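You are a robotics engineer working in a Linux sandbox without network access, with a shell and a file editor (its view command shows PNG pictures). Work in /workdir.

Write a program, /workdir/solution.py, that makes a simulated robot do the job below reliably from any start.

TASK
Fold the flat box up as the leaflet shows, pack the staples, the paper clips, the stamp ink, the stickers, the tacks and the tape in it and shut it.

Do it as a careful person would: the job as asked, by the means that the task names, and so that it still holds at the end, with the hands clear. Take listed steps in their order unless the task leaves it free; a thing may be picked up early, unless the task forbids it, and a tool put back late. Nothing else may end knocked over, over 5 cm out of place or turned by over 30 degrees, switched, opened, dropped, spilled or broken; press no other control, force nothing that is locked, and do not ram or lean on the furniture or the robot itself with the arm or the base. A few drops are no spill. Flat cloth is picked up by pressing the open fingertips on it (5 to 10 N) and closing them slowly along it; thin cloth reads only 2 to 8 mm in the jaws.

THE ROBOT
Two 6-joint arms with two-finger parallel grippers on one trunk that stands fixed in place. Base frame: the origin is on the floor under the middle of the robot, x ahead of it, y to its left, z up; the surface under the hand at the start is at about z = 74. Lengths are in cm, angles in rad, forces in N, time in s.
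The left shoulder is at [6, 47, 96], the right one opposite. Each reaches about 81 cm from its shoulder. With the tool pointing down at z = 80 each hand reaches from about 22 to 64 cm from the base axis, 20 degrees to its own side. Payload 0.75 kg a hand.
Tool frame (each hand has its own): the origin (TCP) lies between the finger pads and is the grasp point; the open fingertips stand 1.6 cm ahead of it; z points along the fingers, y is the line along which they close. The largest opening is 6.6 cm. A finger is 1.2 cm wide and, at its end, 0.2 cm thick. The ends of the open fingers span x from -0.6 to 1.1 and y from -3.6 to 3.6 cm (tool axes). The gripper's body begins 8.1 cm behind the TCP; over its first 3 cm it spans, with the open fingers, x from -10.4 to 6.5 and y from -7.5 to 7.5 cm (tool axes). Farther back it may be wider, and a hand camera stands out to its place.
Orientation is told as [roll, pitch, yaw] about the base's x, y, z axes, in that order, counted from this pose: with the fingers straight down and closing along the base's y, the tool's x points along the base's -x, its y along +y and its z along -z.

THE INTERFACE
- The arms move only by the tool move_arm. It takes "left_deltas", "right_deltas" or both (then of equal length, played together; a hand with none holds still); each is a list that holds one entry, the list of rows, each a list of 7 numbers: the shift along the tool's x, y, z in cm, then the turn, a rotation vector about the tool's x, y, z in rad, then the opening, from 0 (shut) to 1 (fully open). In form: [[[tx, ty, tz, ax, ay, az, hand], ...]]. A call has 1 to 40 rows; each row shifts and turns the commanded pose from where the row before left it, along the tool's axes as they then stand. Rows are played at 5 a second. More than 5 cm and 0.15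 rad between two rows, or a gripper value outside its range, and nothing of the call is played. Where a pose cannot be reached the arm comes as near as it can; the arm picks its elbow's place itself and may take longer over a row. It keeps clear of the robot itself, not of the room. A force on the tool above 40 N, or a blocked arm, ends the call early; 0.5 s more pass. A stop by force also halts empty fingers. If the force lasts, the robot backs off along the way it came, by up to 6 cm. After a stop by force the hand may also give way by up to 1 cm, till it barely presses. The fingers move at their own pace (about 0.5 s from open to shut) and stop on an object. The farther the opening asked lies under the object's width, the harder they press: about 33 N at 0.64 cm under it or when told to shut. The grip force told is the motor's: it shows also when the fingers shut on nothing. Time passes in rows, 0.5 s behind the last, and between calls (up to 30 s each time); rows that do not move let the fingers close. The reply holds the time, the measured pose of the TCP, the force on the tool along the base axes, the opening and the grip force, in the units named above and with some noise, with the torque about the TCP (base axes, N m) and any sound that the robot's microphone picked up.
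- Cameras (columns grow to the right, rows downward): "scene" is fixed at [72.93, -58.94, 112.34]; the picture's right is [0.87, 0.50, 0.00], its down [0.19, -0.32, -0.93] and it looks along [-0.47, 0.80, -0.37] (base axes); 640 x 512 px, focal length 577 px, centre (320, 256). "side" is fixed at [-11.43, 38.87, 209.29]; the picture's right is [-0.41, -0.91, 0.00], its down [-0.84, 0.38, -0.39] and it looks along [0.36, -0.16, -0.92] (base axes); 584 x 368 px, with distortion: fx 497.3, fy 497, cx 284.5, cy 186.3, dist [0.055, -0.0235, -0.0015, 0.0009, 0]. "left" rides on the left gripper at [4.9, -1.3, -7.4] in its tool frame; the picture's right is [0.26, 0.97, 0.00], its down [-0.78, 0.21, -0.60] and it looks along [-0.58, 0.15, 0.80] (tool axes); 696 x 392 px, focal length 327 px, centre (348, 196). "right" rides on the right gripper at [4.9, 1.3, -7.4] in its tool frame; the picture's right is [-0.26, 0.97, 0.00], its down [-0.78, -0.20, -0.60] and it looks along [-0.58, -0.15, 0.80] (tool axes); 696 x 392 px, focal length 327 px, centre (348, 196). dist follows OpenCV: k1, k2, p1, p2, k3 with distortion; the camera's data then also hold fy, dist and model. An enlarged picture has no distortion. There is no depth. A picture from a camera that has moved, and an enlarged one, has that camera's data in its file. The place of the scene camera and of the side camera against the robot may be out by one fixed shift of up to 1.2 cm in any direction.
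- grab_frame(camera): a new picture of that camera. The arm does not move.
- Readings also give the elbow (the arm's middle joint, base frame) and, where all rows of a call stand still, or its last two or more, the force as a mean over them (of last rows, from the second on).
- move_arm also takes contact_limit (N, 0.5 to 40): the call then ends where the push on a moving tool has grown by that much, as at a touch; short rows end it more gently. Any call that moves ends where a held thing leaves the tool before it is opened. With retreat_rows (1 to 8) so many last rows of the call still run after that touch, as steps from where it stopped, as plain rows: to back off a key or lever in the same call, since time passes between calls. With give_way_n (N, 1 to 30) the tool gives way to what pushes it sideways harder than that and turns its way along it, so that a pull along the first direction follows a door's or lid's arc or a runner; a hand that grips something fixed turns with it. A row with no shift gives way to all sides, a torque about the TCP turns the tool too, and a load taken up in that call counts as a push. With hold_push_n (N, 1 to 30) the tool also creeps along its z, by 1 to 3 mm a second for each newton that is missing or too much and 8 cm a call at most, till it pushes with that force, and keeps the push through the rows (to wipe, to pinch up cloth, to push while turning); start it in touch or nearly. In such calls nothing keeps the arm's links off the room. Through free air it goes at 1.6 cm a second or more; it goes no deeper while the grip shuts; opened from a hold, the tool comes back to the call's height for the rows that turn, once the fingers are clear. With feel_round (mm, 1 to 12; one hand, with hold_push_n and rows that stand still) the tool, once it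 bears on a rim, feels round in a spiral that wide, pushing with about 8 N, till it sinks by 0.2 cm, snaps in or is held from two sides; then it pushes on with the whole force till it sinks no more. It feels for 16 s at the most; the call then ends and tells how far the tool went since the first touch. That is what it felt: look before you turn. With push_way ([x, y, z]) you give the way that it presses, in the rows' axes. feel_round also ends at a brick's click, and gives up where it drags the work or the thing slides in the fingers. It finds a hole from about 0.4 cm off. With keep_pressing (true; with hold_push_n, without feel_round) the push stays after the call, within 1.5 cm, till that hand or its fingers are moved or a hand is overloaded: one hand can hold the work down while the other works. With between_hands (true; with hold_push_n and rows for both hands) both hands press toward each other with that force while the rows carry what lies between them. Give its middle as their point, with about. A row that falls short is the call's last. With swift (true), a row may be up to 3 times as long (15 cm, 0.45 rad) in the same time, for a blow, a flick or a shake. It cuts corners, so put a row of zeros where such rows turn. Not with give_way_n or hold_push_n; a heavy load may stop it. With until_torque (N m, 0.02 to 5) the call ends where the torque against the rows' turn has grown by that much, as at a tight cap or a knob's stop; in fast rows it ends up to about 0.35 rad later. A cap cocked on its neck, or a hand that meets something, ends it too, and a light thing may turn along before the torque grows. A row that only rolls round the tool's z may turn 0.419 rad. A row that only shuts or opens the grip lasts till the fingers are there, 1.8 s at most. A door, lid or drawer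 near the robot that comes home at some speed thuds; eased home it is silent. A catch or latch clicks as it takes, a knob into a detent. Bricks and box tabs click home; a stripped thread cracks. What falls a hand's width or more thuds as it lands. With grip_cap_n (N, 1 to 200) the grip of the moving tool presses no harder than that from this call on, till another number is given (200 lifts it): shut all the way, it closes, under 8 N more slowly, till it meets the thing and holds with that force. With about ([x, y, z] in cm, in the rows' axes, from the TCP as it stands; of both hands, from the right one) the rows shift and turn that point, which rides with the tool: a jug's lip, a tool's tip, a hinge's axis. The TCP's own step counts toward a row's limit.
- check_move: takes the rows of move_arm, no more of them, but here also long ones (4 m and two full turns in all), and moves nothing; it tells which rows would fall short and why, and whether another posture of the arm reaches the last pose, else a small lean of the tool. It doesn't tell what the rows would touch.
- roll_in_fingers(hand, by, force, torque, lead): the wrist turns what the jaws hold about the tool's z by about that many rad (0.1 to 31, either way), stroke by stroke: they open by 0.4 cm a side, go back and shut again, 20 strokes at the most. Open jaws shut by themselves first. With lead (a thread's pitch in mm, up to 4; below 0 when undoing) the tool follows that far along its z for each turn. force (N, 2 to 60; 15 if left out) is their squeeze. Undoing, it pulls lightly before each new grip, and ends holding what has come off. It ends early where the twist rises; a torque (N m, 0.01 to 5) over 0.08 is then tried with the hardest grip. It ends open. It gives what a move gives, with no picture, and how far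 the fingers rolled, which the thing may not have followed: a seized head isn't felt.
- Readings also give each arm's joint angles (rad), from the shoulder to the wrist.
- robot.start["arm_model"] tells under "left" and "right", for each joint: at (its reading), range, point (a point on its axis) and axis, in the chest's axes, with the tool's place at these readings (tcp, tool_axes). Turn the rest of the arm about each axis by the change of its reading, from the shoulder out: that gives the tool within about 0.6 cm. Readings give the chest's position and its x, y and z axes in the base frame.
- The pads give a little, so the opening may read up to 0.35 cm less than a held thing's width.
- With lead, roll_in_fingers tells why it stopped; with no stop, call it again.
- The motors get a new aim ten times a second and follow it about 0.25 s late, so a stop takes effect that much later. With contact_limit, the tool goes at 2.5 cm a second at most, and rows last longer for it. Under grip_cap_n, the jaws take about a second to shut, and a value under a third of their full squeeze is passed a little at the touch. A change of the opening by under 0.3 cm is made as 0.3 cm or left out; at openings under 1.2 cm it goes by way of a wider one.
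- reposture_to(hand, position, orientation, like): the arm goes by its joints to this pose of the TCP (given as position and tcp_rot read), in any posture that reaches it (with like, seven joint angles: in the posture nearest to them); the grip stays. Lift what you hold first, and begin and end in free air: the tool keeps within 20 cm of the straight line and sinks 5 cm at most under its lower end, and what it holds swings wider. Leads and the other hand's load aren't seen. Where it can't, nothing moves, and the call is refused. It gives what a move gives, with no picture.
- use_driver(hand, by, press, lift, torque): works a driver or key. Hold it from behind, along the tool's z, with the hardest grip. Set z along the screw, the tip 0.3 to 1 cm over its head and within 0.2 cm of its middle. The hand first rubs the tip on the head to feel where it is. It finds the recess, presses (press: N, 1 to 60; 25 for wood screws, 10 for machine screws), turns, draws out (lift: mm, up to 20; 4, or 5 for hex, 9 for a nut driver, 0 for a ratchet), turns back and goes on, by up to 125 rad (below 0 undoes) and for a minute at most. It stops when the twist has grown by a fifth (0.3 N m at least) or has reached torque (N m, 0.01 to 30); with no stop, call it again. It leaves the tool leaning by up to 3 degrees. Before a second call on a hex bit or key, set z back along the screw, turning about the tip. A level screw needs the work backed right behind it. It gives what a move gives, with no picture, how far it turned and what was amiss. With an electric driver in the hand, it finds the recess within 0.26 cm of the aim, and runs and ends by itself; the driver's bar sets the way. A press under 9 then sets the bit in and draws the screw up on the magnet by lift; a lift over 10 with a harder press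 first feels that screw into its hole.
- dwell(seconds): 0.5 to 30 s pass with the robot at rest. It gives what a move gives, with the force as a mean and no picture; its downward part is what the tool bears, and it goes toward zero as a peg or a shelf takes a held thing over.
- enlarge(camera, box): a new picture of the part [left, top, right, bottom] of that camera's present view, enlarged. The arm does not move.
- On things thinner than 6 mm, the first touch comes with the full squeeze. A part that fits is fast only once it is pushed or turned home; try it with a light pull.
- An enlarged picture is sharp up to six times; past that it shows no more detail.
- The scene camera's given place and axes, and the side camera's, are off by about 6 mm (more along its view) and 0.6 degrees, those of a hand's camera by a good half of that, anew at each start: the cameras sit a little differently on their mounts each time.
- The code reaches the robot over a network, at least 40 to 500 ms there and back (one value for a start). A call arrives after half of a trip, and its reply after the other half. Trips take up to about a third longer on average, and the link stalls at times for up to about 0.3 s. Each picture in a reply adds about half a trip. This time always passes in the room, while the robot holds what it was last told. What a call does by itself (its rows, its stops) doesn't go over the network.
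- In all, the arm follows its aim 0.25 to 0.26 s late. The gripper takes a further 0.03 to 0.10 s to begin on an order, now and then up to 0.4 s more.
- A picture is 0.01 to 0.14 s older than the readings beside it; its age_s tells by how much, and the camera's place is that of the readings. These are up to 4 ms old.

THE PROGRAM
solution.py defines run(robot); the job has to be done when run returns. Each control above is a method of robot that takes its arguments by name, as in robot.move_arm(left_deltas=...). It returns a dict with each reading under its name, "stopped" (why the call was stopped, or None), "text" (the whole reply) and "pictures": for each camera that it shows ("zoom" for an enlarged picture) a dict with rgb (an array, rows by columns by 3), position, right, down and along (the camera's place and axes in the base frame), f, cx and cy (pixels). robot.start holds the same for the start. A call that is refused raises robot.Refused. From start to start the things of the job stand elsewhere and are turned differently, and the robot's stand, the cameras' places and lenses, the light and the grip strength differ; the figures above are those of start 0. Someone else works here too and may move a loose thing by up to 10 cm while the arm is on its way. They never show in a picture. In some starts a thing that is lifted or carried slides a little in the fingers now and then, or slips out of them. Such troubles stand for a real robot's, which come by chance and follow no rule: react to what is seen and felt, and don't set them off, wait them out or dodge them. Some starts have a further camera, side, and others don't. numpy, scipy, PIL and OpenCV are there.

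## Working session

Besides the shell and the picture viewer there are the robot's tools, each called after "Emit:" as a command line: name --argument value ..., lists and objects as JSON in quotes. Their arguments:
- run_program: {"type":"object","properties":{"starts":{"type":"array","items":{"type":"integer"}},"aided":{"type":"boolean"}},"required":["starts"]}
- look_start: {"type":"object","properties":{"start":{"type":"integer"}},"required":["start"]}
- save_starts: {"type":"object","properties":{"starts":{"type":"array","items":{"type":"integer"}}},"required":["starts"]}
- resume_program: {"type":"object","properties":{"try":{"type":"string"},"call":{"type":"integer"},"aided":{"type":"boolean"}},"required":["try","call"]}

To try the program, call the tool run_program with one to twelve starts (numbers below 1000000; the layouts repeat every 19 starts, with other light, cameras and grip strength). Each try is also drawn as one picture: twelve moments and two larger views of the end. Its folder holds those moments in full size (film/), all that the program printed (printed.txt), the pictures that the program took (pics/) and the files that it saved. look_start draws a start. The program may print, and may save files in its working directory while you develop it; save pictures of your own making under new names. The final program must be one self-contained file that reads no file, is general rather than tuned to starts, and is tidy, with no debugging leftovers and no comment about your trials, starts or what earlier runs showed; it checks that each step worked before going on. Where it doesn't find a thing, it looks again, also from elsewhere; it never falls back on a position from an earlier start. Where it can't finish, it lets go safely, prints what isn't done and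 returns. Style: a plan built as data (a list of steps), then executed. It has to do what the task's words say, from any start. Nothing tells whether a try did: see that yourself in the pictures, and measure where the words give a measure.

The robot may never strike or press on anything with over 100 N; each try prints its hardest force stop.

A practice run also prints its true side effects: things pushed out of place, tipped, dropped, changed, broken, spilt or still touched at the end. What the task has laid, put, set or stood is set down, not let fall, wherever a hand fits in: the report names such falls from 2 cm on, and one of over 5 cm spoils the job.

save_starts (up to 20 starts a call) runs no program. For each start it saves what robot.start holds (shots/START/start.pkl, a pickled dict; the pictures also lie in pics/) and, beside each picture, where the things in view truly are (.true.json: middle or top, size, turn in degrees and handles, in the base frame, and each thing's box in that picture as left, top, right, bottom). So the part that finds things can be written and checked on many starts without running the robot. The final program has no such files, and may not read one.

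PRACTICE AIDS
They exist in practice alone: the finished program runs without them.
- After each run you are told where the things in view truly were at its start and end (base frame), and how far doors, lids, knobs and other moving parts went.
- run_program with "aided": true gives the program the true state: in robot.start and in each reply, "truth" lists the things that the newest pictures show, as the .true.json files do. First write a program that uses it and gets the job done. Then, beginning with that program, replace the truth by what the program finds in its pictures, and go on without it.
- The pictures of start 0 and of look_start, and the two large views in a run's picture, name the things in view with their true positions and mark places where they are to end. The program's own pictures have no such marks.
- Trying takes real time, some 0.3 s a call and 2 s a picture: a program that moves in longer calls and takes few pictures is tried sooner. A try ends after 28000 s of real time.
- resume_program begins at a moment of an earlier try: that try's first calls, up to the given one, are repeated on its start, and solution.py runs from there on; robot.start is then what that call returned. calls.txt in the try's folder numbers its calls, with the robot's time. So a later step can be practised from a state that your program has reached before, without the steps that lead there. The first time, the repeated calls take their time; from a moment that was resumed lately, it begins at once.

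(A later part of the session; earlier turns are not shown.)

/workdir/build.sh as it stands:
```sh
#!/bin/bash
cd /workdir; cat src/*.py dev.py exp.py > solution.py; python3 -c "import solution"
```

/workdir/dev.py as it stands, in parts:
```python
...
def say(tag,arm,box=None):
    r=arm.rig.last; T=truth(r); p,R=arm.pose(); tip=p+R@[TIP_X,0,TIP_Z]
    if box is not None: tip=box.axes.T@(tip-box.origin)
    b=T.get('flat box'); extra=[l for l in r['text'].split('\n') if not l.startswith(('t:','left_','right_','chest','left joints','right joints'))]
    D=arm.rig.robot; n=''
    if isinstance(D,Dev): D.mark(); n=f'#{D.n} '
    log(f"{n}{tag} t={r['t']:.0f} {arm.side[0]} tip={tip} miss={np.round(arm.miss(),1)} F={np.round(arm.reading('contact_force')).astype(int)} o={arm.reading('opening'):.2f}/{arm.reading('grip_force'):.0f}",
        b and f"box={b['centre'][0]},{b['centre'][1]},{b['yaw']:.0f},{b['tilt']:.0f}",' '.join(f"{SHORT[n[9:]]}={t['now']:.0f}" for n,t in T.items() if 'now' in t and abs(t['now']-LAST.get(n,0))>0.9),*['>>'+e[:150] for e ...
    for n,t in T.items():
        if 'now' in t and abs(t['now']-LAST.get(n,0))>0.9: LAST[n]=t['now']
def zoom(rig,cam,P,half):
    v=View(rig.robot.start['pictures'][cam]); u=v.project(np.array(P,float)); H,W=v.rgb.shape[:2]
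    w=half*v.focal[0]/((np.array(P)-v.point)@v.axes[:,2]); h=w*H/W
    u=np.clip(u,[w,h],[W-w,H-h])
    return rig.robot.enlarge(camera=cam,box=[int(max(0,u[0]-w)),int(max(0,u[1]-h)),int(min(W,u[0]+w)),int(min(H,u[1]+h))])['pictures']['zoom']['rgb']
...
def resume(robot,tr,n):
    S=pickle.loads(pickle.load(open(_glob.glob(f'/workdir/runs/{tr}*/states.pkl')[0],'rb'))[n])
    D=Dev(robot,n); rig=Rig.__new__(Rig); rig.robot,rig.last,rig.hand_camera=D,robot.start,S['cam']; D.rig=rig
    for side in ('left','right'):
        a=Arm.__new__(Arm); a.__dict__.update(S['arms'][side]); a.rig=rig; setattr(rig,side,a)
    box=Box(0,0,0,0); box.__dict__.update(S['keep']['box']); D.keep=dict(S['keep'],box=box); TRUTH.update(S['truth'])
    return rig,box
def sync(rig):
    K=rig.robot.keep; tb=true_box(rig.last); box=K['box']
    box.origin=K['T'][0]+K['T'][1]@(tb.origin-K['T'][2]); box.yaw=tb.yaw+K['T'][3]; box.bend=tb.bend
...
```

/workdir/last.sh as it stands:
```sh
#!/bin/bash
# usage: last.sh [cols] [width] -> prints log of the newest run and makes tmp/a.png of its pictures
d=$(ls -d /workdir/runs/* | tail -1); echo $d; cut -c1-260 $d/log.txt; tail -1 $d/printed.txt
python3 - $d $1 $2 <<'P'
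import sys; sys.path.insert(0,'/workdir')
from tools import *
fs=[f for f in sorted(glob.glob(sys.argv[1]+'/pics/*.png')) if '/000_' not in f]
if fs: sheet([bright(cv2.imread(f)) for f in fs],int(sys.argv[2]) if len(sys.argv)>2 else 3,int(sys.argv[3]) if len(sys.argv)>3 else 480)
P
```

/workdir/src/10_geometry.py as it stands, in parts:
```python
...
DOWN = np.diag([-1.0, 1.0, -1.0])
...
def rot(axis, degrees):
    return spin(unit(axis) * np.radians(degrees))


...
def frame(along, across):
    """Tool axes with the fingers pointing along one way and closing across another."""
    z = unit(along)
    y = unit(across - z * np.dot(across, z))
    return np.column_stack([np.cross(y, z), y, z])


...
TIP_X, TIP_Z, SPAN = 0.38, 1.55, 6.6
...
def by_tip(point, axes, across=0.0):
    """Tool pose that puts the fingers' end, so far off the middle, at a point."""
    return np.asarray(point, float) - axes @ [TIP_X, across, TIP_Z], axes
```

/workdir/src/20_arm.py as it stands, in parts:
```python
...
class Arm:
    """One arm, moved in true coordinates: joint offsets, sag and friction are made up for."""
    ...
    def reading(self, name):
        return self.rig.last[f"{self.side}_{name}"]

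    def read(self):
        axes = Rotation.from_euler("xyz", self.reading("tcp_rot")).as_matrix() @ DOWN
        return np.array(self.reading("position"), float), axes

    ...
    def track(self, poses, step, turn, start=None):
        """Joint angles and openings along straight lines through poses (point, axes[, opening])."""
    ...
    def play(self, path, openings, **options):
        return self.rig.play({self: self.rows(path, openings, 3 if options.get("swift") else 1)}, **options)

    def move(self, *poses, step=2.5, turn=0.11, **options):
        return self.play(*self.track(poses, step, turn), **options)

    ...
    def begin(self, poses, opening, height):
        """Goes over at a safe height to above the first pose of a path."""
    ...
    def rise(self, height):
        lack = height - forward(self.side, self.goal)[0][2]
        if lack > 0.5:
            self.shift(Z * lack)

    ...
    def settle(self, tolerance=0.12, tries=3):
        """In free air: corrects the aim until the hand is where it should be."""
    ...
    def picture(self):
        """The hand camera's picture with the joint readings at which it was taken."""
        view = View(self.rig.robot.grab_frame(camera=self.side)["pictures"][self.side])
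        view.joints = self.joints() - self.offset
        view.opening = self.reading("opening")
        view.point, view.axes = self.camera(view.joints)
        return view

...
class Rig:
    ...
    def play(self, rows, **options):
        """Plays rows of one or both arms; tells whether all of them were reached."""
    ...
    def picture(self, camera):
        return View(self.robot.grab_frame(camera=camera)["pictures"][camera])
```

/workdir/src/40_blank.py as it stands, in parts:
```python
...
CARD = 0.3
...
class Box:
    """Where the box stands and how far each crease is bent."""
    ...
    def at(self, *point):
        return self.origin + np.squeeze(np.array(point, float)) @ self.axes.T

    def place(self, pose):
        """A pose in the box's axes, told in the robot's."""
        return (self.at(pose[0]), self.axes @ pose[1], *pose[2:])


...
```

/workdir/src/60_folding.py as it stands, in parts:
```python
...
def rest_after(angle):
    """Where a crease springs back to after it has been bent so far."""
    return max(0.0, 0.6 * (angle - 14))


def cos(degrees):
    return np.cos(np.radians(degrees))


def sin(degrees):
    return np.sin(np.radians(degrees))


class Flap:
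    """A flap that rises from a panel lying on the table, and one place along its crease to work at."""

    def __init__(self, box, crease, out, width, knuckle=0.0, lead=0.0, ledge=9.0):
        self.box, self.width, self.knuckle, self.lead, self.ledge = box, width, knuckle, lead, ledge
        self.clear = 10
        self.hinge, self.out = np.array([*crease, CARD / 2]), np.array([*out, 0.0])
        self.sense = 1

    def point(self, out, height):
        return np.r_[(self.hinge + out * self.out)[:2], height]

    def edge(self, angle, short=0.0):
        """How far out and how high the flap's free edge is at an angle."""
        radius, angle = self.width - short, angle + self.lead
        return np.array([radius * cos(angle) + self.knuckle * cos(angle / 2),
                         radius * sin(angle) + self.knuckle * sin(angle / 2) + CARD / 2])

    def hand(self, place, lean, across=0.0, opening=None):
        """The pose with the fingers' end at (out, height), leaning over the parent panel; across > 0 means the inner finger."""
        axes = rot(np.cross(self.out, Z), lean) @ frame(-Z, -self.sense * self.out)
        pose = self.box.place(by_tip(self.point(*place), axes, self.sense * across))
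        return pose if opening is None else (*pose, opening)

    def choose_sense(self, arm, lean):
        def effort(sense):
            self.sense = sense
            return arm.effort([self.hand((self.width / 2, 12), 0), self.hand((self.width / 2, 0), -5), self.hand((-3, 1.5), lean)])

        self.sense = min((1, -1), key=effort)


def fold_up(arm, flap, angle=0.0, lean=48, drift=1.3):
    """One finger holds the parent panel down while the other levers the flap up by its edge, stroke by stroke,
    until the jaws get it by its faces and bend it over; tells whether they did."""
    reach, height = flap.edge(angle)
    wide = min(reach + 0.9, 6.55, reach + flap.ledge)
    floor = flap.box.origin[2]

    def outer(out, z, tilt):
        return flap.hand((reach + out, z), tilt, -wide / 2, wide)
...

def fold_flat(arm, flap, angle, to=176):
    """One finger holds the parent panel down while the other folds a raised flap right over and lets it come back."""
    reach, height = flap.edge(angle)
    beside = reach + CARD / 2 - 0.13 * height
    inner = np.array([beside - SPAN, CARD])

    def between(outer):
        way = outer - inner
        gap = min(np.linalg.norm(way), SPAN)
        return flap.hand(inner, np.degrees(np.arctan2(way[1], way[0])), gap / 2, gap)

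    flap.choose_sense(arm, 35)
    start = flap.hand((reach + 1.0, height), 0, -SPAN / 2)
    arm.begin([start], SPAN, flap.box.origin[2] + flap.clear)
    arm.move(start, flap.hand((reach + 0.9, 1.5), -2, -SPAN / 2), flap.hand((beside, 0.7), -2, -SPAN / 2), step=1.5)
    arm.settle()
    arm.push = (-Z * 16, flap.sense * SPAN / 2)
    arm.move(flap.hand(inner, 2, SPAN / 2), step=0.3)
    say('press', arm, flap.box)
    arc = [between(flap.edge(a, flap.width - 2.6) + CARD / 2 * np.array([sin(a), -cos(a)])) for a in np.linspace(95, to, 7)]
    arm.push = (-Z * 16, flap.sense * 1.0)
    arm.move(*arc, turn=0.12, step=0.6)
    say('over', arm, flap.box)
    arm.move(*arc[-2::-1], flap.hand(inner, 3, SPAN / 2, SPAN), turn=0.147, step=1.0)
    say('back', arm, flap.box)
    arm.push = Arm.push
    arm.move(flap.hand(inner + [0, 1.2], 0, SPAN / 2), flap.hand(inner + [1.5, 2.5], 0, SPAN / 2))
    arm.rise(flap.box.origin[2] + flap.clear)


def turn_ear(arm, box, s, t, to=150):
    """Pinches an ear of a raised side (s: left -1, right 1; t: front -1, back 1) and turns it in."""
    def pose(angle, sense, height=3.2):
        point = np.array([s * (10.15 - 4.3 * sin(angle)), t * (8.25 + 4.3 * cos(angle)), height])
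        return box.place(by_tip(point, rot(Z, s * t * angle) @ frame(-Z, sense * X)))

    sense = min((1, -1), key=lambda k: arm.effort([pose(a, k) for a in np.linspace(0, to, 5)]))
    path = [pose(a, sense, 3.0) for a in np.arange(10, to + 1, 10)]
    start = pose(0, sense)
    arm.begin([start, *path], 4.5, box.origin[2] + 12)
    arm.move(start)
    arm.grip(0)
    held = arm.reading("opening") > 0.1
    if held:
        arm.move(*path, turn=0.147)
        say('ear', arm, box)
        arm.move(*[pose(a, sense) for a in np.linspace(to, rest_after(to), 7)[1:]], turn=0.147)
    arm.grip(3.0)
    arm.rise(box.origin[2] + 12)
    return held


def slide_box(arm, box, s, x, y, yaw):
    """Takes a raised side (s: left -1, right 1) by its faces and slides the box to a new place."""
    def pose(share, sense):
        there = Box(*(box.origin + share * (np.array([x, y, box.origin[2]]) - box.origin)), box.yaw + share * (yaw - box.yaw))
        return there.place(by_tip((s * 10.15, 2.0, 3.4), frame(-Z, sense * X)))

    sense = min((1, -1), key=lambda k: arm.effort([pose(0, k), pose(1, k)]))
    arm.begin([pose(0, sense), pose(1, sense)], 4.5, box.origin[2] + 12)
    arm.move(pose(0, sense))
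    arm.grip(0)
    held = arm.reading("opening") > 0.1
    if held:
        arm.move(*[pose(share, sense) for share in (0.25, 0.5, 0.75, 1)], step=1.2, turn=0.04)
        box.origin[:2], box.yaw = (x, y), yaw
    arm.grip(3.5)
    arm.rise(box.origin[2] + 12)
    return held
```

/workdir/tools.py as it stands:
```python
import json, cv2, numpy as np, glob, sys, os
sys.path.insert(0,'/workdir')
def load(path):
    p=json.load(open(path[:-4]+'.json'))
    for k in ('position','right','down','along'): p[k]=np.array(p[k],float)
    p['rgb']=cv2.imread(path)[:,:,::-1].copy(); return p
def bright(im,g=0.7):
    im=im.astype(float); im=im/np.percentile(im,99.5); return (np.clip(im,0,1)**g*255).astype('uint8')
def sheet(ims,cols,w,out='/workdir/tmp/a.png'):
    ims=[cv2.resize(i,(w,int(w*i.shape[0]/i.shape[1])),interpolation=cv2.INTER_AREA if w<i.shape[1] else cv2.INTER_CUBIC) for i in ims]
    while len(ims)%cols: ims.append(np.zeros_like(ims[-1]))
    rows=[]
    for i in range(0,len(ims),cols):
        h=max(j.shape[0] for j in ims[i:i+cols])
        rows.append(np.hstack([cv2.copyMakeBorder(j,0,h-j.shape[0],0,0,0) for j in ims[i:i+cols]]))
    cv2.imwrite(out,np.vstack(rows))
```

Emit:
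resume_program --try "028_start11" --call 128 --aided true

```text
start 11: the program crashed; ended at 419 s after 47 calls; force stops 3, the hardest at 46 N; side effects: flat box lid is still touched; picture: runs/029_start11/film.png
truly, at the start (base frame, cm): flat box middle [42.7, 23.6, 74.1], turned -3.0 degrees; staples middle [33.3, -20.1, 75.3], turned -22.0 degrees; flat box inside top [42.7, 23.8, 74.3], turned -3.0 degrees; paper clips middle [41.3, -23.9, 75.4], turned -29.0 degrees; stamp ink middle [36.6, -13.1, 75.7], turned -23.0 degrees; stickers middle [44.6, -16.8, 75.3], turned -27.0 degrees; tacks middle [39.9, -6.0, 75.4], turned -20.0 degrees; tape middle [47.9, -9.7, 75.3], turned -28.0 degrees; grey goods tray middle [40.6, -14.9, 74.6], turned -25.0 degrees; flat box left front ear middle [29.3, 13.0, 74.1], turned to -0.0 degrees (shut 90.0, open 0.0); flat box inner wall middle [41.8, 6.4, 74.1], turned to -0.0 degrees (shut 90.0, open 0.0); flat box wall top middle [41.9, 9.3, 74.1], turned to -0.0 degrees (shut 90.0, open 0.0); flat box front wall middle [42.1, 12.3, 74.1], turned to -0.0 degrees (shut 90.0, open 0.0); flat box left side middle [29.9, 24.3, 74.1], turned to 0.0 degrees (shut 90.0, open 0.0); flat box right front ear middle [54.9, 11.7, 74.1], turned to -0.0 degrees (shut 90.0, open 0.0); flat box left back ear middle [30.5, 35.5, 74.1], turned to 0.0 degrees (shut 90.0, open 0.0)
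truly, at the end (base frame, cm): flat box middle [38.1, 22.8, 74.2], turned -1.0 degrees; staples middle [33.3, -20.1, 75.3], turned -22.0 degrees; flat box inside top [38.1, 23.0, 74.3], turned -1.0 degrees; paper clips middle [41.3, -23.9, 75.4], turned -29.0 degrees; stamp ink middle [36.6, -13.1, 75.7], turned -23.0 degrees; stickers middle [44.6, -16.8, 75.3], turned -27.0 degrees; tacks middle [39.9, -6.0, 75.4], turned -20.0 degrees; tape middle [47.9, -9.7, 75.3], turned -28.0 degrees; flat box lid flap middle [38.8, 55.3, 74.5], turned to 9.4 degrees (shut 90.0, open 0.0); flat box lid middle [38.6, 45.0, 74.1], turned to -0.0 degrees (shut 90.0, open 0.0); flat box right lid wing middle [50.3, 45.1, 74.2], turned to 0.4 degrees (shut 90.0, open 0.0); flat box left lid wing middle [26.8, 45.6, 74.2], turned to 0.8 degrees (shut 90.0, open 0.0); flat box back wall middle [38.3, 34.2, 74.1], turned to -0.0 degrees (shut 90.0, open 0.0); flat box left back ear middle [27.6, 34.3, 76.7], turned to -0.7 degrees (shut 90.0, open 0.0); flat box right back ear middle [49.4, 33.9, 76.6], turned to -1.0 degrees (shut 90.0, open 0.0); grey goods tray middle [40.6, -14.9, 74.6], turned -25.0 degrees
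truly, parts that move: flat box left front ear turns from 90 (shut) to 0 (open) degrees: -0 at the start, -0.8 to -0 on the way, -0.7 at the end; flat box inner wall turns from 90 (shut) to 0 (open) degrees: -0 at the start, -0.1 to 152.3 on the way, 79.2 at the end; flat box wall top turns from 90 (shut) to 0 (open) degrees: -0 at the start, -0.8 to 11.3 on the way, 1.9 at the end; flat box front wall turns from 90 (shut) to 0 (open) degrees: -0 at the start, -0.7 to 0.4 on the way, 0 at the end; flat box left side turns from 90 (shut) to 0 (open) degrees: 0 at the start, 0 to 80.2 on the way, 78.4 at the end; flat box right front ear turns from 90 (shut) to 0 (open) degrees: -0 at the start, -1.2 to 0.3 on the way, -1.2 at the end; flat box left back ear turns from 90 (shut) to 0 (open) degrees: 0 at the start, -0.8 to 0 on the way, -0.7 at the end; flat box back wall turns from 90 (shut) to 0 (open) degrees: -0 at the start, -0.1 to 0.4 on the way, -0 at the end
Traceback (most recent call last):
  File "solution.py", line 746, in run
    fold_flat(L,flap,box.bend['lid flap']); say('== flap',L,box); sync(rig)
    ~~~~~~~~~^^^^^^^^^^^^^^^^^^^^^^^^^^^^^
  File "solution.py", line 610, in fold_flat
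    arm.move(*arc, turn=0.12, step=0.6)
    ~~~~~~~~^^^^^^^^^^^^^^^^^^^^^^^^^^^
  File "solution.py", line 197, in move
    return self.play(*self.track(poses, step, turn), **options)
                      ~~~~~~~~~~^^^^^^^^^^^^^^^^^^^
  File "solution.py", line 187, in track
    raise Trouble(f"the {self.side} hand cannot reach {np.round(pose[0])}")
<run_path>.Trouble: the left hand cannot reach [39. 49. 74.]
```

```bash
cd /workdir && ./last.sh 1 640
```

```text
/workdir/runs/029_start11
#132 press t=302 l tip=[ -0.4  -11.97   0.36] miss=[-0.4  0.2 -0.1] F=[ 1 -1 11] o=6.59/0 box=38.8,24.9,0,0 WT=2 IW=74 RFE=-1 RS=72 LS=78
#133 over t=305 l tip=[ -0.4  -10.53   0.72] miss=[-0.4 -0.3  0. ] F=[-1 -1 16] o=2.66/0 box=38.8,25.1,0,0 IW=152 WT=9
#134 back t=308 l tip=[ -0.32 -12.09   0.45] miss=[-0.3  0.1 -0. ] F=[-1  1 18] o=6.59/0 box=38.8,25.5,0,0 IW=79 WT=2
#136 == IW t=311 l tip=[ -0.15 -13.57   8.22] miss=[-0.1  0.1 -0.2] F=[ 1  0 -2] o=6.59/0 box=38.8,25.5,0,0 
#141 press t=321 l tip=[-0.17 32.75  0.23] miss=[-0.2  0.2  0.1] F=[ 3  2 18] o=5.40/0 box=38.8,25.5,0,0 RBE=-1
#142 tilt t=328 l tip=[-0.4  30.1   1.05] miss=[-0.4  0.  -0.9] F=[ 2  5 11] o=1.52/0 box=38.7,25.2,1,0 FLAP=7
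#143 back t=329 l tip=[-0.58 31.34  2.88] miss=[0. 0. 0.] F=[-1  0  0] o=5.85/0 box=38.8,25.4,1,0  >>stops so far: 1, the hardest at 46 N >>stopped in row 3 (left hand): the force on the tool passed its limit at 46 N (the readings are from after the stop); the
#146 press t=337 l tip=[ 0.04 31.96  0.23] miss=[0.  0.1 0.1] F=[ 3  4 17] o=5.40/0 box=38.8,24.9,0,0  >>stops so far: 1, the hardest at 46 N
#147 tilt t=344 l tip=[-0.22 30.27  2.04] miss=[-0.2  0.9  0.1] F=[-1  9 24] o=4.11/13 box=39.3,24.1,2,0 FLAP=57 >>stops so far: 1, the hardest at 46 N
#148 back t=347 l tip=[ 0.09 31.86  0.58] miss=[ 0.1 -1.1  0. ] F=[-3 -5 18] o=6.59/0 box=38.5,23.7,0,0 FLAP=24 >>stops so far: 1, the hardest at 46 N
#151 press t=352 l tip=[ 0.03 31.95  0.29] miss=[0.  0.1 0.1] F=[ 4  4 15] o=5.37/0 box=38.5,24.0,0,0 FLAP=11 >>stops so far: 1, the hardest at 46 N
#152 tilt t=359 l tip=[-0.09 30.27  2.18] miss=[-0.1  0.9  0.2] F=[-2  8 29] o=3.89/12 box=39.1,24.0,1,0 FLAP=55 >>stops so far: 1, the hardest at 46 N
#153 back t=361 l tip=[ 0.11 32.03  0.66] miss=[ 0.1 -0.9  0.1] F=[-3 -4 16] o=6.59/0 box=38.3,23.9,-1,0 FLAP=24 >>stops so far: 1, the hardest at 46 N
#156 press t=366 l tip=[ 0.09 32.13  0.28] miss=[0.1 0.2 0.1] F=[ 4  4 14] o=5.33/0 box=38.3,24.1,-1,0 FLAP=8 >>stops so far: 1, the hardest at 46 N
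#157 tilt t=374 l tip=[ 0.07 30.45  2.2 ] miss=[0.1 1.  0.3] F=[-1  9 27] o=3.85/13 box=38.5,24.1,0,0 FLAP=52 >>stops so far: 1, the hardest at 46 N
#158 back t=375 l tip=[-0.06 30.95  2.91] miss=[0. 0. 0.] F=[-1  0  0] o=6.10/0 box=38.5,24.2,0,0 FLAP=22 >>stops so far: 2, the hardest at 46 N >>stopped in row 2 (left hand): the force on the tool passed its limit at 45 N (the readings are from after the sto
#161 press t=383 l tip=[ 0.15 32.16  0.25] miss=[0.1 0.2 0.1] F=[ 6  4 16] o=5.33/0 box=38.5,23.9,-1,0 FLAP=2 >>stops so far: 2, the hardest at 46 N
#162 tilt t=390 l tip=[-0.69 28.97  0.54] miss=[-0.7 -0.5 -1.4] F=[0 2 3] o=0.00/0 box=38.2,23.5,0,0 FLAP=6 >>stops so far: 2, the hardest at 46 N
#163 back t=392 l tip=[-0.65 30.85  2.79] miss=[0. 0. 0.] F=[-1  1  1] o=5.92/0 box=38.3,23.5,0,0 FLAP=0 >>stops so far: 3, the hardest at 46 N >>stopped in row 3 (left hand): the force on the tool passed its limit at 44 N (the readings are from after the stop
#166 press t=399 l tip=[ 0.05 31.98  0.27] miss=[0.  0.1 0.1] F=[ 5  3 13] o=5.37/0 box=38.4,23.1,0,0  >>stops so far: 3, the hardest at 46 N
#167 tilt t=406 l tip=[-0.89 28.88  0.57] miss=[-0.9 -0.5 -1.3] F=[-2  1  3] o=0.00/22 box=38.1,22.6,1,0 FLAP=3 >>stops so far: 3, the hardest at 46 N
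#168 back t=409 l tip=[-0.16 32.06  0.6 ] miss=[-0.2 -0.9  0.1] F=[-7 -6 22] o=6.59/0 box=37.9,22.3,-1,0 FLAP=0 >>stops so far: 3, the hardest at 46 N
#170 == flap False t=412 l tip=[ 0.18 32.93  8.74] miss=[ 0.2 -0.1  0.3] F=[ 0  0 -2] o=6.59/0 box=38.1,22.9,-1,0 FLAP=10 >>stops so far: 3, the hardest at 46 N
#175 press t=419 l tip=[-0.24 31.9   0.46] miss=[-0.2  0.3  0. ] F=[-2  1 29] o=6.59/0 box=38.1,22.8,-1,0  >>stops so far: 3, the hardest at 46 N
<run_path>.Trouble: the left hand cannot reach [39. 49. 74.]
```

```bash
cd /workdir && python3 - <<'E'
s=open('src/60_folding.py').read()
a=s.index('class Flap:'); b=s.index('def fold_flat(')
new='''class Flap:
    """A flap that rises from a panel lying on the table, and one place along its crease to work at."""

    def __init__(self, box, crease, out, width, ledge=0.9):
        self.box, self.width, self.ledge = box, width, ledge
        self.hinge, self.out = np.array([*crease, CARD / 2]), np.array([*out, 0.0])
        self.sense, self.clear = 1, 10

    def point(self, out, height):
        return np.r_[(self.hinge + out * self.out)[:2], height]

    def edge(self, angle, short=0.0):
        """How far out and how high the flap's free edge is at an angle."""
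        return (self.width - short) * np.array([cos(angle), sin(angle)]) + [0, CARD / 2]

    def hand(self, place, lean, across=0.0, opening=None):
        """The pose with the fingers' end at (out, height), leaning over the parent panel; across > 0 means the inner finger."""
        axes = rot(np.cross(self.out, Z), lean) @ frame(-Z, -self.sense * self.out)
        pose = self.box.place(by_tip(self.point(*place), axes, self.sense * across))
        return pose if opening is None else (*pose, opening)

    def finger(self, arm, which):
        """How far out the inner (1) or the outer (-1) finger's end is."""
        point, axes = arm.pose()
        end = point + axes @ [TIP_X, which * self.sense * arm.reading("opening") / 2, TIP_Z]
        return (end - self.box.at(self.hinge)) @ (self.box.axes @ self.out)

    def choose_sense(self, arm, lean):
        def effort(sense):
            self.sense = sense
            return arm.effort([self.hand((self.width / 2, 12), 0), self.hand((self.width / 2, 0), -5), self.hand((-3, 1.5), lean)])

        self.sense = min((1, -1), key=effort)


def lever_up(arm, flap, angle, enough, lean=48):
    """One finger holds the parent panel down while the other levers the flap up by its edge, stroke by stroke, until the
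    jaws have shut to less than enough. Tells where the inner finger then is, or None."""
    wide = min(flap.width + flap.ledge, SPAN)
    near = far = flap.edge(angle)[0]

    def outer(out, z, tilt):
        return flap.hand((out, z), tilt, -wide / 2, wide)

    flap.choose_sense(arm, lean)
    arm.begin([outer(far + 1.2, 1.0, -7)], wide, flap.box.origin[2] + flap.clear)
    for stroke in range(7):
        arm.move(outer(far + 0.9, 1.2, -7), outer(far + 0.8, 0.5, -7))
        if not stroke:
            arm.settle()
        arm.push = (-Z * 6, -flap.sense * wide / 2)
        arm.move(outer(far + 0.8, 0, -7), outer(near - 0.3 - 0.016 * angle, 0, -7), step=0.4)
        edge = flap.finger(arm, -1) - 0.2
        arm.push = (-Z * 30, flap.sense * wide / 5)
        arm.move(outer(edge, 0, -3.0), turn=0.03)
        say('press', arm, flap.box)
        gap = arm.reading("opening") - 0.3
        inner, drift = edge - (wide + gap) / 2 - 0.1, 1.3 if angle < 15 else 0.6
        rows = arm.rows(*arm.track([(*outer(edge - 0.03, 0, -3.0)[:2], 0)], 5, 1))
        arm.push = (-Z * 30, flap.sense * gap / 2)
        shares = np.linspace(0, 1, int((lean + 3) / 8.4) + 2)[1:]
        rows += arm.rows(*arm.track([flap.hand((inner - drift * s, CARD), s * (lean + 3) - 3, (gap - 0.6 * s) / 2) for s in shares], 5, 1))
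        arm.rig.play({arm: rows}, grip_cap_n=14)
        say('tilt', arm, flap.box)
        gap, inner = arm.reading("opening"), flap.finger(arm, 1)
        held = gap > 0.1 and arm.reading("grip_force") > 4 or 0.5 < gap and angle > 28
        if held and gap < enough:
            return inner
        arm.push = Arm.push
        if held:
            angle = max(angle, rest_after(angle + lean))
            eased = min(gap + 1.0, SPAN)
            arm.move(flap.hand((inner, CARD), lean, gap / 2), flap.hand((inner, CARD + 0.2), lean, eased / 2, eased), step=0.5, grip_cap_n=200)
            near, far = inner + flap.edge(angle + 4)[0], inner + 1.4 + flap.edge(angle - 4)[0]
        else:
            arm.move(flap.hand((inner + 1, 3.2), lean, 0, gap), grip_cap_n=200)
            near, far = edge - drift - 1.5, edge + 0.2
        arm.move(outer(far + 0.9, 2.0 + 0.1 * wide * lean / 10, lean / 2), outer(far + 0.9, 2.0, -7), turn=0.147)
        say('back', arm, flap.box)
    arm.rise(flap.box.origin[2] + flap.clear)
    return None


def fold_up(arm, flap, angle=0.0, lean=52):
    """Levers a flap up until the jaws get it by its faces, and bends it over; tells whether that worked."""
    inner = lever_up(arm, flap, angle, flap.width - 1.6)
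    if inner is None:
        return False
    arm.push = (-Z * 12, 0.0)
    arm.move(flap.hand((inner, CARD), lean - 4, min(arm.reading("opening"), 1.0) / 2), flap.hand((inner, CARD), lean, CARD / 2), step=0.5)
    say('clamp', arm, flap.box)
    held = 0.1 < arm.reading("opening") < 0.8
    arm.push = Arm.push
    arm.move(flap.hand((inner, CARD + 0.2), lean / 2, CARD / 2), flap.hand((0, CARD + 0.4), -5, CARD / 2), step=1.0)
    arm.move(flap.hand((0.7, 1.2), -5, 0, 4.5), grip_cap_n=200)
    arm.move(flap.hand((0.7, flap.clear), 0))
    return held


'''
s=s[:a]+new+s[b:]
open('src/60_folding.py','w').write(s)
E
cat > exp.py <<'E'
def run(robot):
    rig,box=resume(robot,'029',136); L=rig.left; robot=rig.robot; sync(rig); L.adrift=False
    fold_flat(L,Flap(box,(0,-14.65),(0,-1),5.15),box.bend['inner wall']+2); say('== IW',L,box); sync(rig)
    flap=Flap(box,(0,30.45),(0,1),4.5)
    ok=fold_up(L,flap); say(f'== flap {ok}',L,box); sync(rig)
    if ok: fold_flat(L,flap,box.bend['lid flap']); say('== flap',L,box); sync(rig)
    for s,t in ((-1,-1),(1,-1),(1,1),(-1,1)):
        ok=turn_ear(L,box,s,t); say(f'== ear {ok}',L,box); sync(rig)
    rig.picture('scene')
E
python3 - <<'E'
s=open('/workdir/dev.py').read()
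s=s.replace("'chest','left joints'","'chest','stops so far','left joints'")
open('/workdir/dev.py','w').write(s)
E
./build.sh
```

```text
(no output)
```

Emit:
resume_program --try "029_start11" --call 136 --aided true

```text
start 11: the program ran to its end; ended at 478 s after 66 calls; force stops 0; side effects: none; picture: runs/030_start11/film.png
truly, at the start (base frame, cm): flat box middle [42.7, 23.6, 74.1], turned -3.0 degrees; staples middle [33.3, -20.1, 75.3], turned -22.0 degrees; flat box inside top [42.7, 23.8, 74.3], turned -3.0 degrees; paper clips middle [41.3, -23.9, 75.4], turned -29.0 degrees; stamp ink middle [36.6, -13.1, 75.7], turned -23.0 degrees; stickers middle [44.6, -16.8, 75.3], turned -27.0 degrees; tacks middle [39.9, -6.0, 75.4], turned -20.0 degrees; tape middle [47.9, -9.7, 75.3], turned -28.0 degrees; grey goods tray middle [40.6, -14.9, 74.6], turned -25.0 degrees; flat box left front ear middle [29.3, 13.0, 74.1], turned to -0.0 degrees (shut 90.0, open 0.0); flat box inner wall middle [41.8, 6.4, 74.1], turned to -0.0 degrees (shut 90.0, open 0.0); flat box wall top middle [41.9, 9.3, 74.1], turned to -0.0 degrees (shut 90.0, open 0.0); flat box front wall middle [42.1, 12.3, 74.1], turned to -0.0 degrees (shut 90.0, open 0.0); flat box left side middle [29.9, 24.3, 74.1], turned to 0.0 degrees (shut 90.0, open 0.0); flat box right front ear middle [54.9, 11.7, 74.1], turned to -0.0 degrees (shut 90.0, open 0.0); flat box left back ear middle [30.5, 35.5, 74.1], turned to 0.0 degrees (shut 90.0, open 0.0)
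truly, at the end (base frame, cm): flat box middle [42.5, 29.3, 74.1], turned -16.0 degrees; staples middle [33.3, -20.1, 75.3], turned -22.0 degrees; flat box inside top [42.6, 29.5, 74.3], turned -16.0 degrees; paper clips middle [41.3, -23.9, 75.4], turned -29.0 degrees; stamp ink middle [36.6, -13.1, 75.7], turned -23.0 degrees; stickers middle [44.6, -16.8, 75.3], turned -27.0 degrees; tacks middle [39.9, -6.0, 75.4], turned -20.0 degrees; tape middle [47.9, -9.7, 75.3], turned -28.0 degrees; flat box left back ear middle [37.6, 40.1, 77.2], turned to 76.7 degrees (shut 90.0, open 0.0); flat box back wall middle [45.7, 40.2, 74.2], turned to 0.0 degrees (shut 90.0, open 0.0); flat box left side middle [32.4, 32.3, 76.8], turned to 80.7 degrees (shut 90.0, open 0.0); flat box right back ear middle [53.0, 35.8, 77.5], turned to 73.7 degrees (shut 90.0, open 0.0); flat box lid middle [48.7, 50.6, 74.2], turned to -0.0 degrees (shut 90.0, open 0.0); flat box left lid wing middle [37.5, 54.2, 74.2], turned to 0.3 degrees (shut 90.0, open 0.0); flat box left front ear middle [32.5, 22.8, 77.2], turned to 76.1 degrees (shut 90.0, open 0.0); flat box right side middle [53.1, 26.3, 76.7], turned to 72.1 degrees (shut 90.0, open 0.0)
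truly, parts that move: flat box left front ear turns from 90 (shut) to 0 (open) degrees: -0 at the start, -0.7 to 149.1 on the way, 76.1 at the end; flat box inner wall turns from 90 (shut) to 0 (open) degrees: -0 at the start, -0 to 155.4 on the way, 84.5 at the end; flat box wall top turns from 90 (shut) to 0 (open) degrees: -0 at the start, -0 to 8.7 on the way, 1.5 at the end; flat box front wall turns from 90 (shut) to 0 (open) degrees: -0 at the start, -0.2 to 2.8 on the way, 0 at the end; flat box left side turns from 90 (shut) to 0 (open) degrees: 0 at the start, 0 to 90.8 on the way, 80.7 at the end; flat box right front ear turns from 90 (shut) to 0 (open) degrees: -0 at the start, -3.8 to 128 on the way, 59.8 at the end; flat box left back ear turns from 90 (shut) to 0 (open) degrees: 0 at the start, -0.9 to 148.7 on the way, 76.7 at the end; flat box right side turns from 90 (shut) to 0 (open) degrees: 71.5 at the start, 71 to 92.1 on the way, 72.1 at the end
```

```bash
cd /workdir && ./last.sh 1 640
```

```text
/workdir/runs/030_start11
#139 press t=316 l tip=[ -0.52 -11.4    0.31] miss=[-0.5  0.2 -0.1] F=[-1  0 12] o=6.59/0 box=38.8,25.7,0,0 FW=2 WT=2 IW=81 RFE=-1 LS=78 RS=72
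#140 over t=319 l tip=[ -0.5  -10.8    0.58] miss=[-0.5 -0.6  0.2] F=[-2  0 19] o=3.66/1 box=38.8,26.4,0,0 IW=155 FW=-0 WT=6
#141 back t=322 l tip=[ -0.31 -11.28   0.43] miss=[-0.3  0.3 -0.1] F=[-2  2 19] o=6.59/0 box=38.8,27.0,0,0 IW=86 WT=2
#143 == IW t=325 l tip=[ -0.1  -13.11   8.55] miss=[-0.1 -0.   0.1] F=[ 0  0 -2] o=6.59/0 box=38.8,27.0,0,0 
#148 press t=335 l tip=[-0.16 32.59  0.21] miss=[-0.2  0.1  0.1] F=[ 3  3 20] o=5.37/0 box=38.8,27.0,0,0 RBE=-1
#149 tilt t=343 l tip=[-0.77 29.59  0.43] miss=[-0.7 -0.4 -1.5] F=[1 1 5] o=0.00/26 box=38.1,26.8,0,0 FLAP=8
#151 back t=346 l tip=[ 0.11 33.56  2.35] miss=[ 0.1 -0.   0. ] F=[-2 -1  0] o=5.37/0 box=37.8,27.2,-2,0 
#154 press t=352 l tip=[-0.33 29.93  0.2 ] miss=[-0.3  0.3  0.1] F=[ 5  4 16] o=5.40/0 box=37.8,24.8,-2,0 
#155 tilt t=360 l tip=[-0.41 28.55  2.2 ] miss=[-0.3  1.4  0.2] F=[-1 10 31] o=4.59/10 box=38.3,24.6,0,0 FLAP=67
#157 back t=364 l tip=[ 0.03 31.02  2.32] miss=[ 0.   0.1 -0. ] F=[-3  0  2] o=5.55/0 box=39.0,23.5,-1,0 FLAP=34
#160 press t=369 l tip=[-0.26 28.49  0.21] miss=[-0.3  0.2  0.1] F=[ 4  2 14] o=5.33/0 box=39.0,23.5,-1,0 FLAP=25
#161 tilt t=377 l tip=[-1.09 26.36  0.53] miss=[-1.  -0.1 -1.4] F=[-1  4  7] o=0.22/15 box=38.9,23.3,1,0 FLAP=131
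#162 clamp t=379 l tip=[-0.46 26.06  0.53] miss=[-0.5 -0.3  0.1] F=[-7 -3 20] o=0.26/15 box=38.9,23.0,0,0 FLAP=134
#165 == flap True t=385 l tip=[ 0.14 31.07  9.84] miss=[ 0.1 -0.1 -0.2] F=[ 0  0 -2] o=4.48/0 box=39.3,27.3,-1,0 FLAP=74
#168 press t=390 l tip=[-0.52 28.01  0.44] miss=[-0.5  0.1  0. ] F=[-4  0 25] o=6.59/0 box=39.3,27.3,-1,0 FLAP=76
#169 over t=393 l tip=[-0.37 26.71  0.56] miss=[-0.4  0.4  0.2] F=[-6  4 22] o=3.40/3 box=39.3,27.4,-1,0 FLAP=172
#170 back t=396 l tip=[-0.21 28.12  0.56] miss=[-0.2  0.1  0.1] F=[-4  0 19] o=6.55/0 box=39.3,27.1,-1,0 FLAP=90
#172 == flap t=399 l tip=[-0.08 29.43  8.52] miss=[-0.1 -0.   0.1] F=[ 0 -1 -1] o=6.59/0 box=39.3,27.1,-1,0 
#177 ear t=413 l tip=[-8.1  -4.4   3.21] miss=[-0.1  0.1  0.2] F=[ 0 -3  1] o=0.18/33 box=39.2,27.8,0,0 LFE=149 LS=91 IW=85
#180 == ear True t=418 l tip=[-6.25 -8.73 10.36] miss=[-0.4  0.2 -0.1] F=[ 0  1 -1] o=3.00/0 box=39.2,27.6,1,0 LFE=77 LS=80
#184 ear t=432 l tip=[ 7.72 -4.55  3.26] miss=[-0.3 -0.   0.3] F=[-2  2  3] o=0.18/33 box=42.7,30.9,-21,0 RFE=128 RS=92
#187 == ear True t=438 l tip=[ 5.59 -9.06 10.65] miss=[-0.3 -0.2  0.2] F=[ 0  1 -1] o=3.00/0 box=42.7,31.0,-21,0 RFE=60 RS=72
#191 ear t=452 l tip=[7.84 4.45 3.06] miss=[-0.2 -0.   0.1] F=[-2  1  0] o=0.18/33 box=43.0,29.7,-14,0 RBE=144 RS=89 LS=79
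#194 == ear True t=457 l tip=[ 5.84  8.66 10.3 ] miss=[-0.1 -0.2 -0.1] F=[ 1  0 -2] o=3.00/0 box=42.9,29.6,-15,0 RBE=74 RS=72
#198 ear t=471 l tip=[-8.08  4.52  3.13] miss=[-0.1  0.   0.1] F=[ 2  1 -1] o=0.18/33 box=42.6,29.3,-15,0 LBE=149 LS=89
#201 == ear True t=477 l tip=[-5.94  8.79 10.41] miss=[-0.1 -0.1 -0. ] F=[ 0  0 -2] o=3.00/0 box=42.5,29.3,-16,0 LBE=77 LS=81
```

```bash
cd /workdir && python3 - <<'E'
s=open('src/60_folding.py').read()
a=s.index('def slide_box(')
s=s[:a]+'''def slide_box(arm, box, x, y, yaw):
    """Presses both fingertips on the box's floor and slides it to a new place."""
    def pose(share, turn, height=CARD):
        there = Box(*(box.origin + share * (np.array([x, y, box.origin[2]]) - box.origin)), box.yaw + share * (yaw - box.yaw))
        return there.place(by_tip((0, 0, height), rot(Z, turn) @ DOWN))

    turn = min((0, 90, 180, 270), key=lambda k: arm.effort([pose(0, k), pose(1, k)]))
    arm.begin([pose(0, turn), pose(1, turn)], SPAN, box.origin[2] + 10)
    arm.move(pose(0, turn, 1.0))
    arm.push = (-Z * 10, 0.0)
    arm.move(pose(0, turn), step=0.4)
    arm.move(*[pose(share, turn) for share in (0.25, 0.5, 0.75, 1)], step=1.2, turn=0.06)
    say('slid', arm, box)
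    arm.push = Arm.push
    box.origin[:2], box.yaw = (x, y), yaw
    arm.rise(box.origin[2] + 10)


def raise_front(arm, box):
    """Levers the front wall up against the ears; tells whether it got there."""
    flap = Flap(box, (0, -8.65), (0, -1), 6.15)
    flap.clear = 11
    inner = lever_up(arm, flap, 0.0, 4.9)
    if inner is None:
        return False
    gap = arm.reading("opening")
    arm.push = (-Z * 25, flap.sense * gap / 2)
    arm.move(flap.hand((inner, CARD), 48, gap / 2 - 0.3), grip_cap_n=25)
    say('home', arm, box)
    arm.push = (-Z * 10, flap.sense * SPAN / 2)
    arm.move(flap.hand((inner, CARD + 0.2), 45, SPAN / 2, SPAN), flap.hand((inner, CARD), 10, SPAN / 2), step=0.4, grip_cap_n=200)
    say('eased', arm, box)
    arm.push = Arm.push
    arm.move(flap.hand((inner, 1.5), 5, SPAN / 2), flap.hand((-1.2, 3), 0, SPAN / 2), flap.hand((-1.2, flap.clear), 0, SPAN / 2))
    return True
'''
s=s.replace('''def turn_ear(arm, box, s, t, to=150):''','''def turn_ear(arm, box, s, t, begin=0, to=156):''')
s=s.replace("for a in np.linspace(0, to, 5)]))","for a in np.linspace(begin, to, 5)]))").replace("np.arange(10, to + 1, 10)]","np.linspace(begin, to, 12)[1:]]").replace("start = pose(0, sense)","start = pose(begin, sense)")
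s=s.replace("height=3.2","height=3.7").replace("pose(a, sense, 3.0)","pose(a, sense, 3.55)").replace("box.origin[2] + 12","box.origin[2] + 10")
open('src/60_folding.py','w').write(s)
E
cat > exp.py <<'E'
def run(robot):
    rig,box=resume(robot,'030',201); L=rig.left; robot=rig.robot; sync(rig); L.adrift=False
    slide_box(L,box,37,26,0); say('== slide',L,box); sync(rig)
    ok=turn_ear(L,box,1,-1,60); say(f'== ear {ok}',L,box); sync(rig)
    L.picture()
    ok=raise_front(L,box); say(f'== front {ok}',L,box); sync(rig)
    L.picture()
    zoom(rig,'scene',box.at(0,-5,3),18)
E
./build.sh
```

```text
(no output)
```

Emit:
resume_program --try "030_start11" --call 201 --aided true

```text
start 11: the program crashed; ended at 570 s after 43 calls; force stops 0; side effects: none; picture: runs/031_start11/film.png
truly, at the start (base frame, cm): flat box middle [42.7, 23.6, 74.1], turned -3.0 degrees; staples middle [33.3, -20.1, 75.3], turned -22.0 degrees; flat box inside top [42.7, 23.8, 74.3], turned -3.0 degrees; paper clips middle [41.3, -23.9, 75.4], turned -29.0 degrees; stamp ink middle [36.6, -13.1, 75.7], turned -23.0 degrees; stickers middle [44.6, -16.8, 75.3], turned -27.0 degrees; tacks middle [39.9, -6.0, 75.4], turned -20.0 degrees; tape middle [47.9, -9.7, 75.3], turned -28.0 degrees; grey goods tray middle [40.6, -14.9, 74.6], turned -25.0 degrees; flat box left front ear middle [29.3, 13.0, 74.1], turned to -0.0 degrees (shut 90.0, open 0.0); flat box inner wall middle [41.8, 6.4, 74.1], turned to -0.0 degrees (shut 90.0, open 0.0); flat box wall top middle [41.9, 9.3, 74.1], turned to -0.0 degrees (shut 90.0, open 0.0); flat box front wall middle [42.1, 12.3, 74.1], turned to -0.0 degrees (shut 90.0, open 0.0); flat box left side middle [29.9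, 24.3, 74.1], turned to 0.0 degrees (shut 90.0, open 0.0); flat box right front ear middle [54.9, 11.7, 74.1], turned to -0.0 degrees (shut 90.0, open 0.0); flat box left back ear middle [30.5, 35.5, 74.1], turned to 0.0 degrees (shut 90.0, open 0.0)
truly, at the end (base frame, cm): flat box middle [43.2, 31.3, 74.1], turned -19.0 degrees; staples middle [33.3, -20.1, 75.3], turned -22.0 degrees; flat box inside top [43.2, 31.5, 74.3], turned -19.0 degrees; paper clips middle [41.3, -23.9, 75.4], turned -29.0 degrees; stamp ink middle [36.6, -13.1, 75.7], turned -23.0 degrees; stickers middle [44.6, -16.8, 75.3], turned -27.0 degrees; tacks middle [39.9, -6.0, 75.4], turned -20.0 degrees; tape middle [47.9, -9.7, 75.3], turned -28.0 degrees; flat box inner wall middle [39.3, 20.3, 80.9], turned to 69.1 degrees (shut 90.0, open 0.0); flat box wall top middle [39.0, 19.5, 78.2], turned to -0.8 degrees (shut 90.0, open 0.0); flat box front wall middle [39.7, 21.4, 76.1], turned to 46.5 degrees (shut 90.0, open 0.0); flat box left front ear middle [32.2, 26.2, 77.8], turned to 86.2 degrees (shut 90.0, open 0.0); flat box right front ear middle [49.0, 20.2, 78.0], turned to 85.1 degrees (shut 90.0, open 0.0); flat box left side middle [32.5, 35.1, 76.5], turned to 64.1 degrees (shut 90.0, open 0.0); flat box right side middle [54.1, 27.5, 76.4], turned to 56.6 degrees (shut 90.0, open 0.0); flat box left back ear middle [37.9, 42.8, 77.8], turned to 74.8 degrees (shut 90.0, open 0.0)
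truly, parts that move: flat box left front ear turns from 90 (shut) to 0 (open) degrees: -0 at the start, -0.7 to 153 on the way, 86.2 at the end; flat box inner wall turns from 90 (shut) to 0 (open) degrees: -0 at the start, -0 to 155.4 on the way, 69.1 at the end; flat box wall top turns from 90 (shut) to 0 (open) degrees: -0 at the start, -0.8 to 7.3 on the way, -0.8 at the end; flat box front wall turns from 90 (shut) to 0 (open) degrees: -0 at the start, -0.2 to 112.9 on the way, 46.5 at the end; flat box left side turns from 90 (shut) to 0 (open) degrees: 0 at the start, 0 to 90.8 on the way, 64.1 at the end; flat box right front ear turns from 90 (shut) to 0 (open) degrees: -0 at the start, -3.8 to 152.2 on the way, 85.1 at the end; flat box left back ear turns from 90 (shut) to 0 (open) degrees: 0 at the start, -0.9 to 148.7 on the way, 74.8 at the end; flat box right side turns from 90 (shut) to 0 (open) degrees: 71.5 at the start, 56.5 to 92.1 on the way, 56.6 at the end
Traceback (most recent call last):
  File "solution.py", line 777, in run
    zoom(rig,'scene',box.at(0,-5,3),18)
    ~~~~^^^^^^^^^^^^^^^^^^^^^^^^^^^^^^^
  File "solution.py", line 722, in zoom
    v=View(rig.robot.start['pictures'][cam]); u=v.project(np.array(P,float)); H,W=v.rgb.shape[:2]
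           ~~~~~~~~~~~~~~~~~~~~~~~~~~~^^^^^
KeyError: 'scene'
```

```bash
cd /workdir && ./last.sh 2 640
```

```text
/workdir/runs/031_start11
#205 slid t=484 l tip=[-4.28 -3.22  0.33] miss=[-0.   0.5  0. ] F=[4 0 4] o=6.59/1 box=38.5,27.7,-16,0 LS=80 LFE=76 RS=72 LBE=76 RFE=60 RBE=73
#206 == slide t=486 l tip=[-0.32 -0.15  8.37] miss=[-0.3 -0.1 -0.1] F=[ 0  0 -2] o=6.59/0 box=38.5,27.7,-16,0 IW=84
#210 ear t=495 l tip=[ 8.14 -4.32  3.59] miss=[-0.2  0.1  0. ] F=[-2  2 -1] o=0.18/33 box=40.9,28.2,-29,6 RFE=143 RS=83 FW=2 WT=2 BW=-2
#213 == ear True t=501 l tip=[ 5.49 -8.72  8.64] miss=[-0.4  0.   0.2] F=[ 0  0 -2] o=3.00/0 box=40.9,28.7,-24,0 RFE=74 FW=0 RS=72
#221 press t=511 l tip=[ -0.38 -11.56   0.15] miss=[-0.4  0.1 -0. ] F=[ 3 -5 16] o=6.59/1 box=40.9,28.7,-24,0 
#222 tilt t=518 l tip=[ -0.48 -10.39   2.57] miss=[-1.1 -1.3  0.2] F=[ -1 -11  28] o=5.74/12 box=40.9,28.9,-25,0 FW=49 IW=99 WT=5 LFE=78 RFE=80 LS=78
#224 back t=522 l tip=[  0.48 -13.61   3.04] miss=[ 0.3 -0.4  0.6] F=[-1  2  1] o=6.59/0 box=42.3,31.7,-21,0 IW=78 WT=1 FW=16 LFE=77 RFE=74 RS=71 LBE=75
#227 press t=527 l tip=[-0.4  -9.87  0.15] miss=[-0.4  0.1 -0. ] F=[ 2 -3 11] o=6.55/0 box=42.5,32.3,-21,0 FW=2
#228 tilt t=535 l tip=[-0.86 -7.46  1.05] miss=[-0.6  0.6 -1.3] F=[ 0 -1  7] o=1.63/0 box=42.3,32.3,-22,1 IW=148 FW=0 WT=7 LFE=79 RFE=78
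#230 back t=538 l tip=[  0.41 -11.19   3.16] miss=[ 0.2 -0.4  0.8] F=[-2  2  1] o=6.55/0 box=43.2,33.1,-20,0 IW=87 WT=2 FW=12 LFE=77 RFE=74 RS=70
#233 press t=544 l tip=[-0.42 -6.88  0.14] miss=[-0.4  0.  -0. ] F=[ 4 -4 11] o=6.55/0 box=43.2,33.1,-20,0 
#234 tilt t=548 l tip=[-0.6  -5.48  2.44] miss=[-0.8 -0.4  0.1] F=[-6 -3 26] o=5.33/12 box=43.2,33.1,-20,0 FW=67 WT=3 LFE=82 RFE=84 LS=75 RS=68
#236 back t=552 l tip=[ 0.44 -8.31  3.15] miss=[ 0.3 -0.4  0.8] F=[-1  2  1] o=6.36/0 box=43.7,32.4,-19,0 WT=2 IW=74 FW=47 LFE=77 RFE=74 LS=70
#239 press t=557 l tip=[-0.63 -4.56  0.15] miss=[-0.7 -0.  -0. ] F=[ 1 -2 11] o=6.36/0 box=43.8,32.7,-19,0 
#240 tilt t=562 l tip=[-1.05 -2.86  1.47] miss=[-1.1 -0.1 -0.8] F=[-3 -3 14] o=2.44/12 box=44.1,34.0,-19,0 FW=110 WT=4 IW=62 LFE=151 LS=62 RFE=150 RS=62
#241 home t=563 l tip=[-0.87 -2.74  1.36] miss=[-0.8  0.2  0.4] F=[-13   6  30] o=2.37/24 box=44.2,34.0,-19,0 FW=113 IW=60 LFE=153 LS=58 RFE=152 RS=58
#242 eased t=567 l tip=[-0.11 -5.42  1.  ] miss=[-0.2 -0.1  0.1] F=[-1  0  0] o=6.59/0 box=44.7,34.3,-18,0 FW=60 WT=1 IW=70 LFE=86 RFE=86 LS=64 RS=56
#243 == front True t=569 l tip=[  0.25 -10.74  11.78] miss=[ 0.2 -0.1  0.8] F=[-1  0 -2] o=6.59/0 box=43.2,31.3,-19,0 WT=-1 FW=46
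KeyError: 'scene'
```

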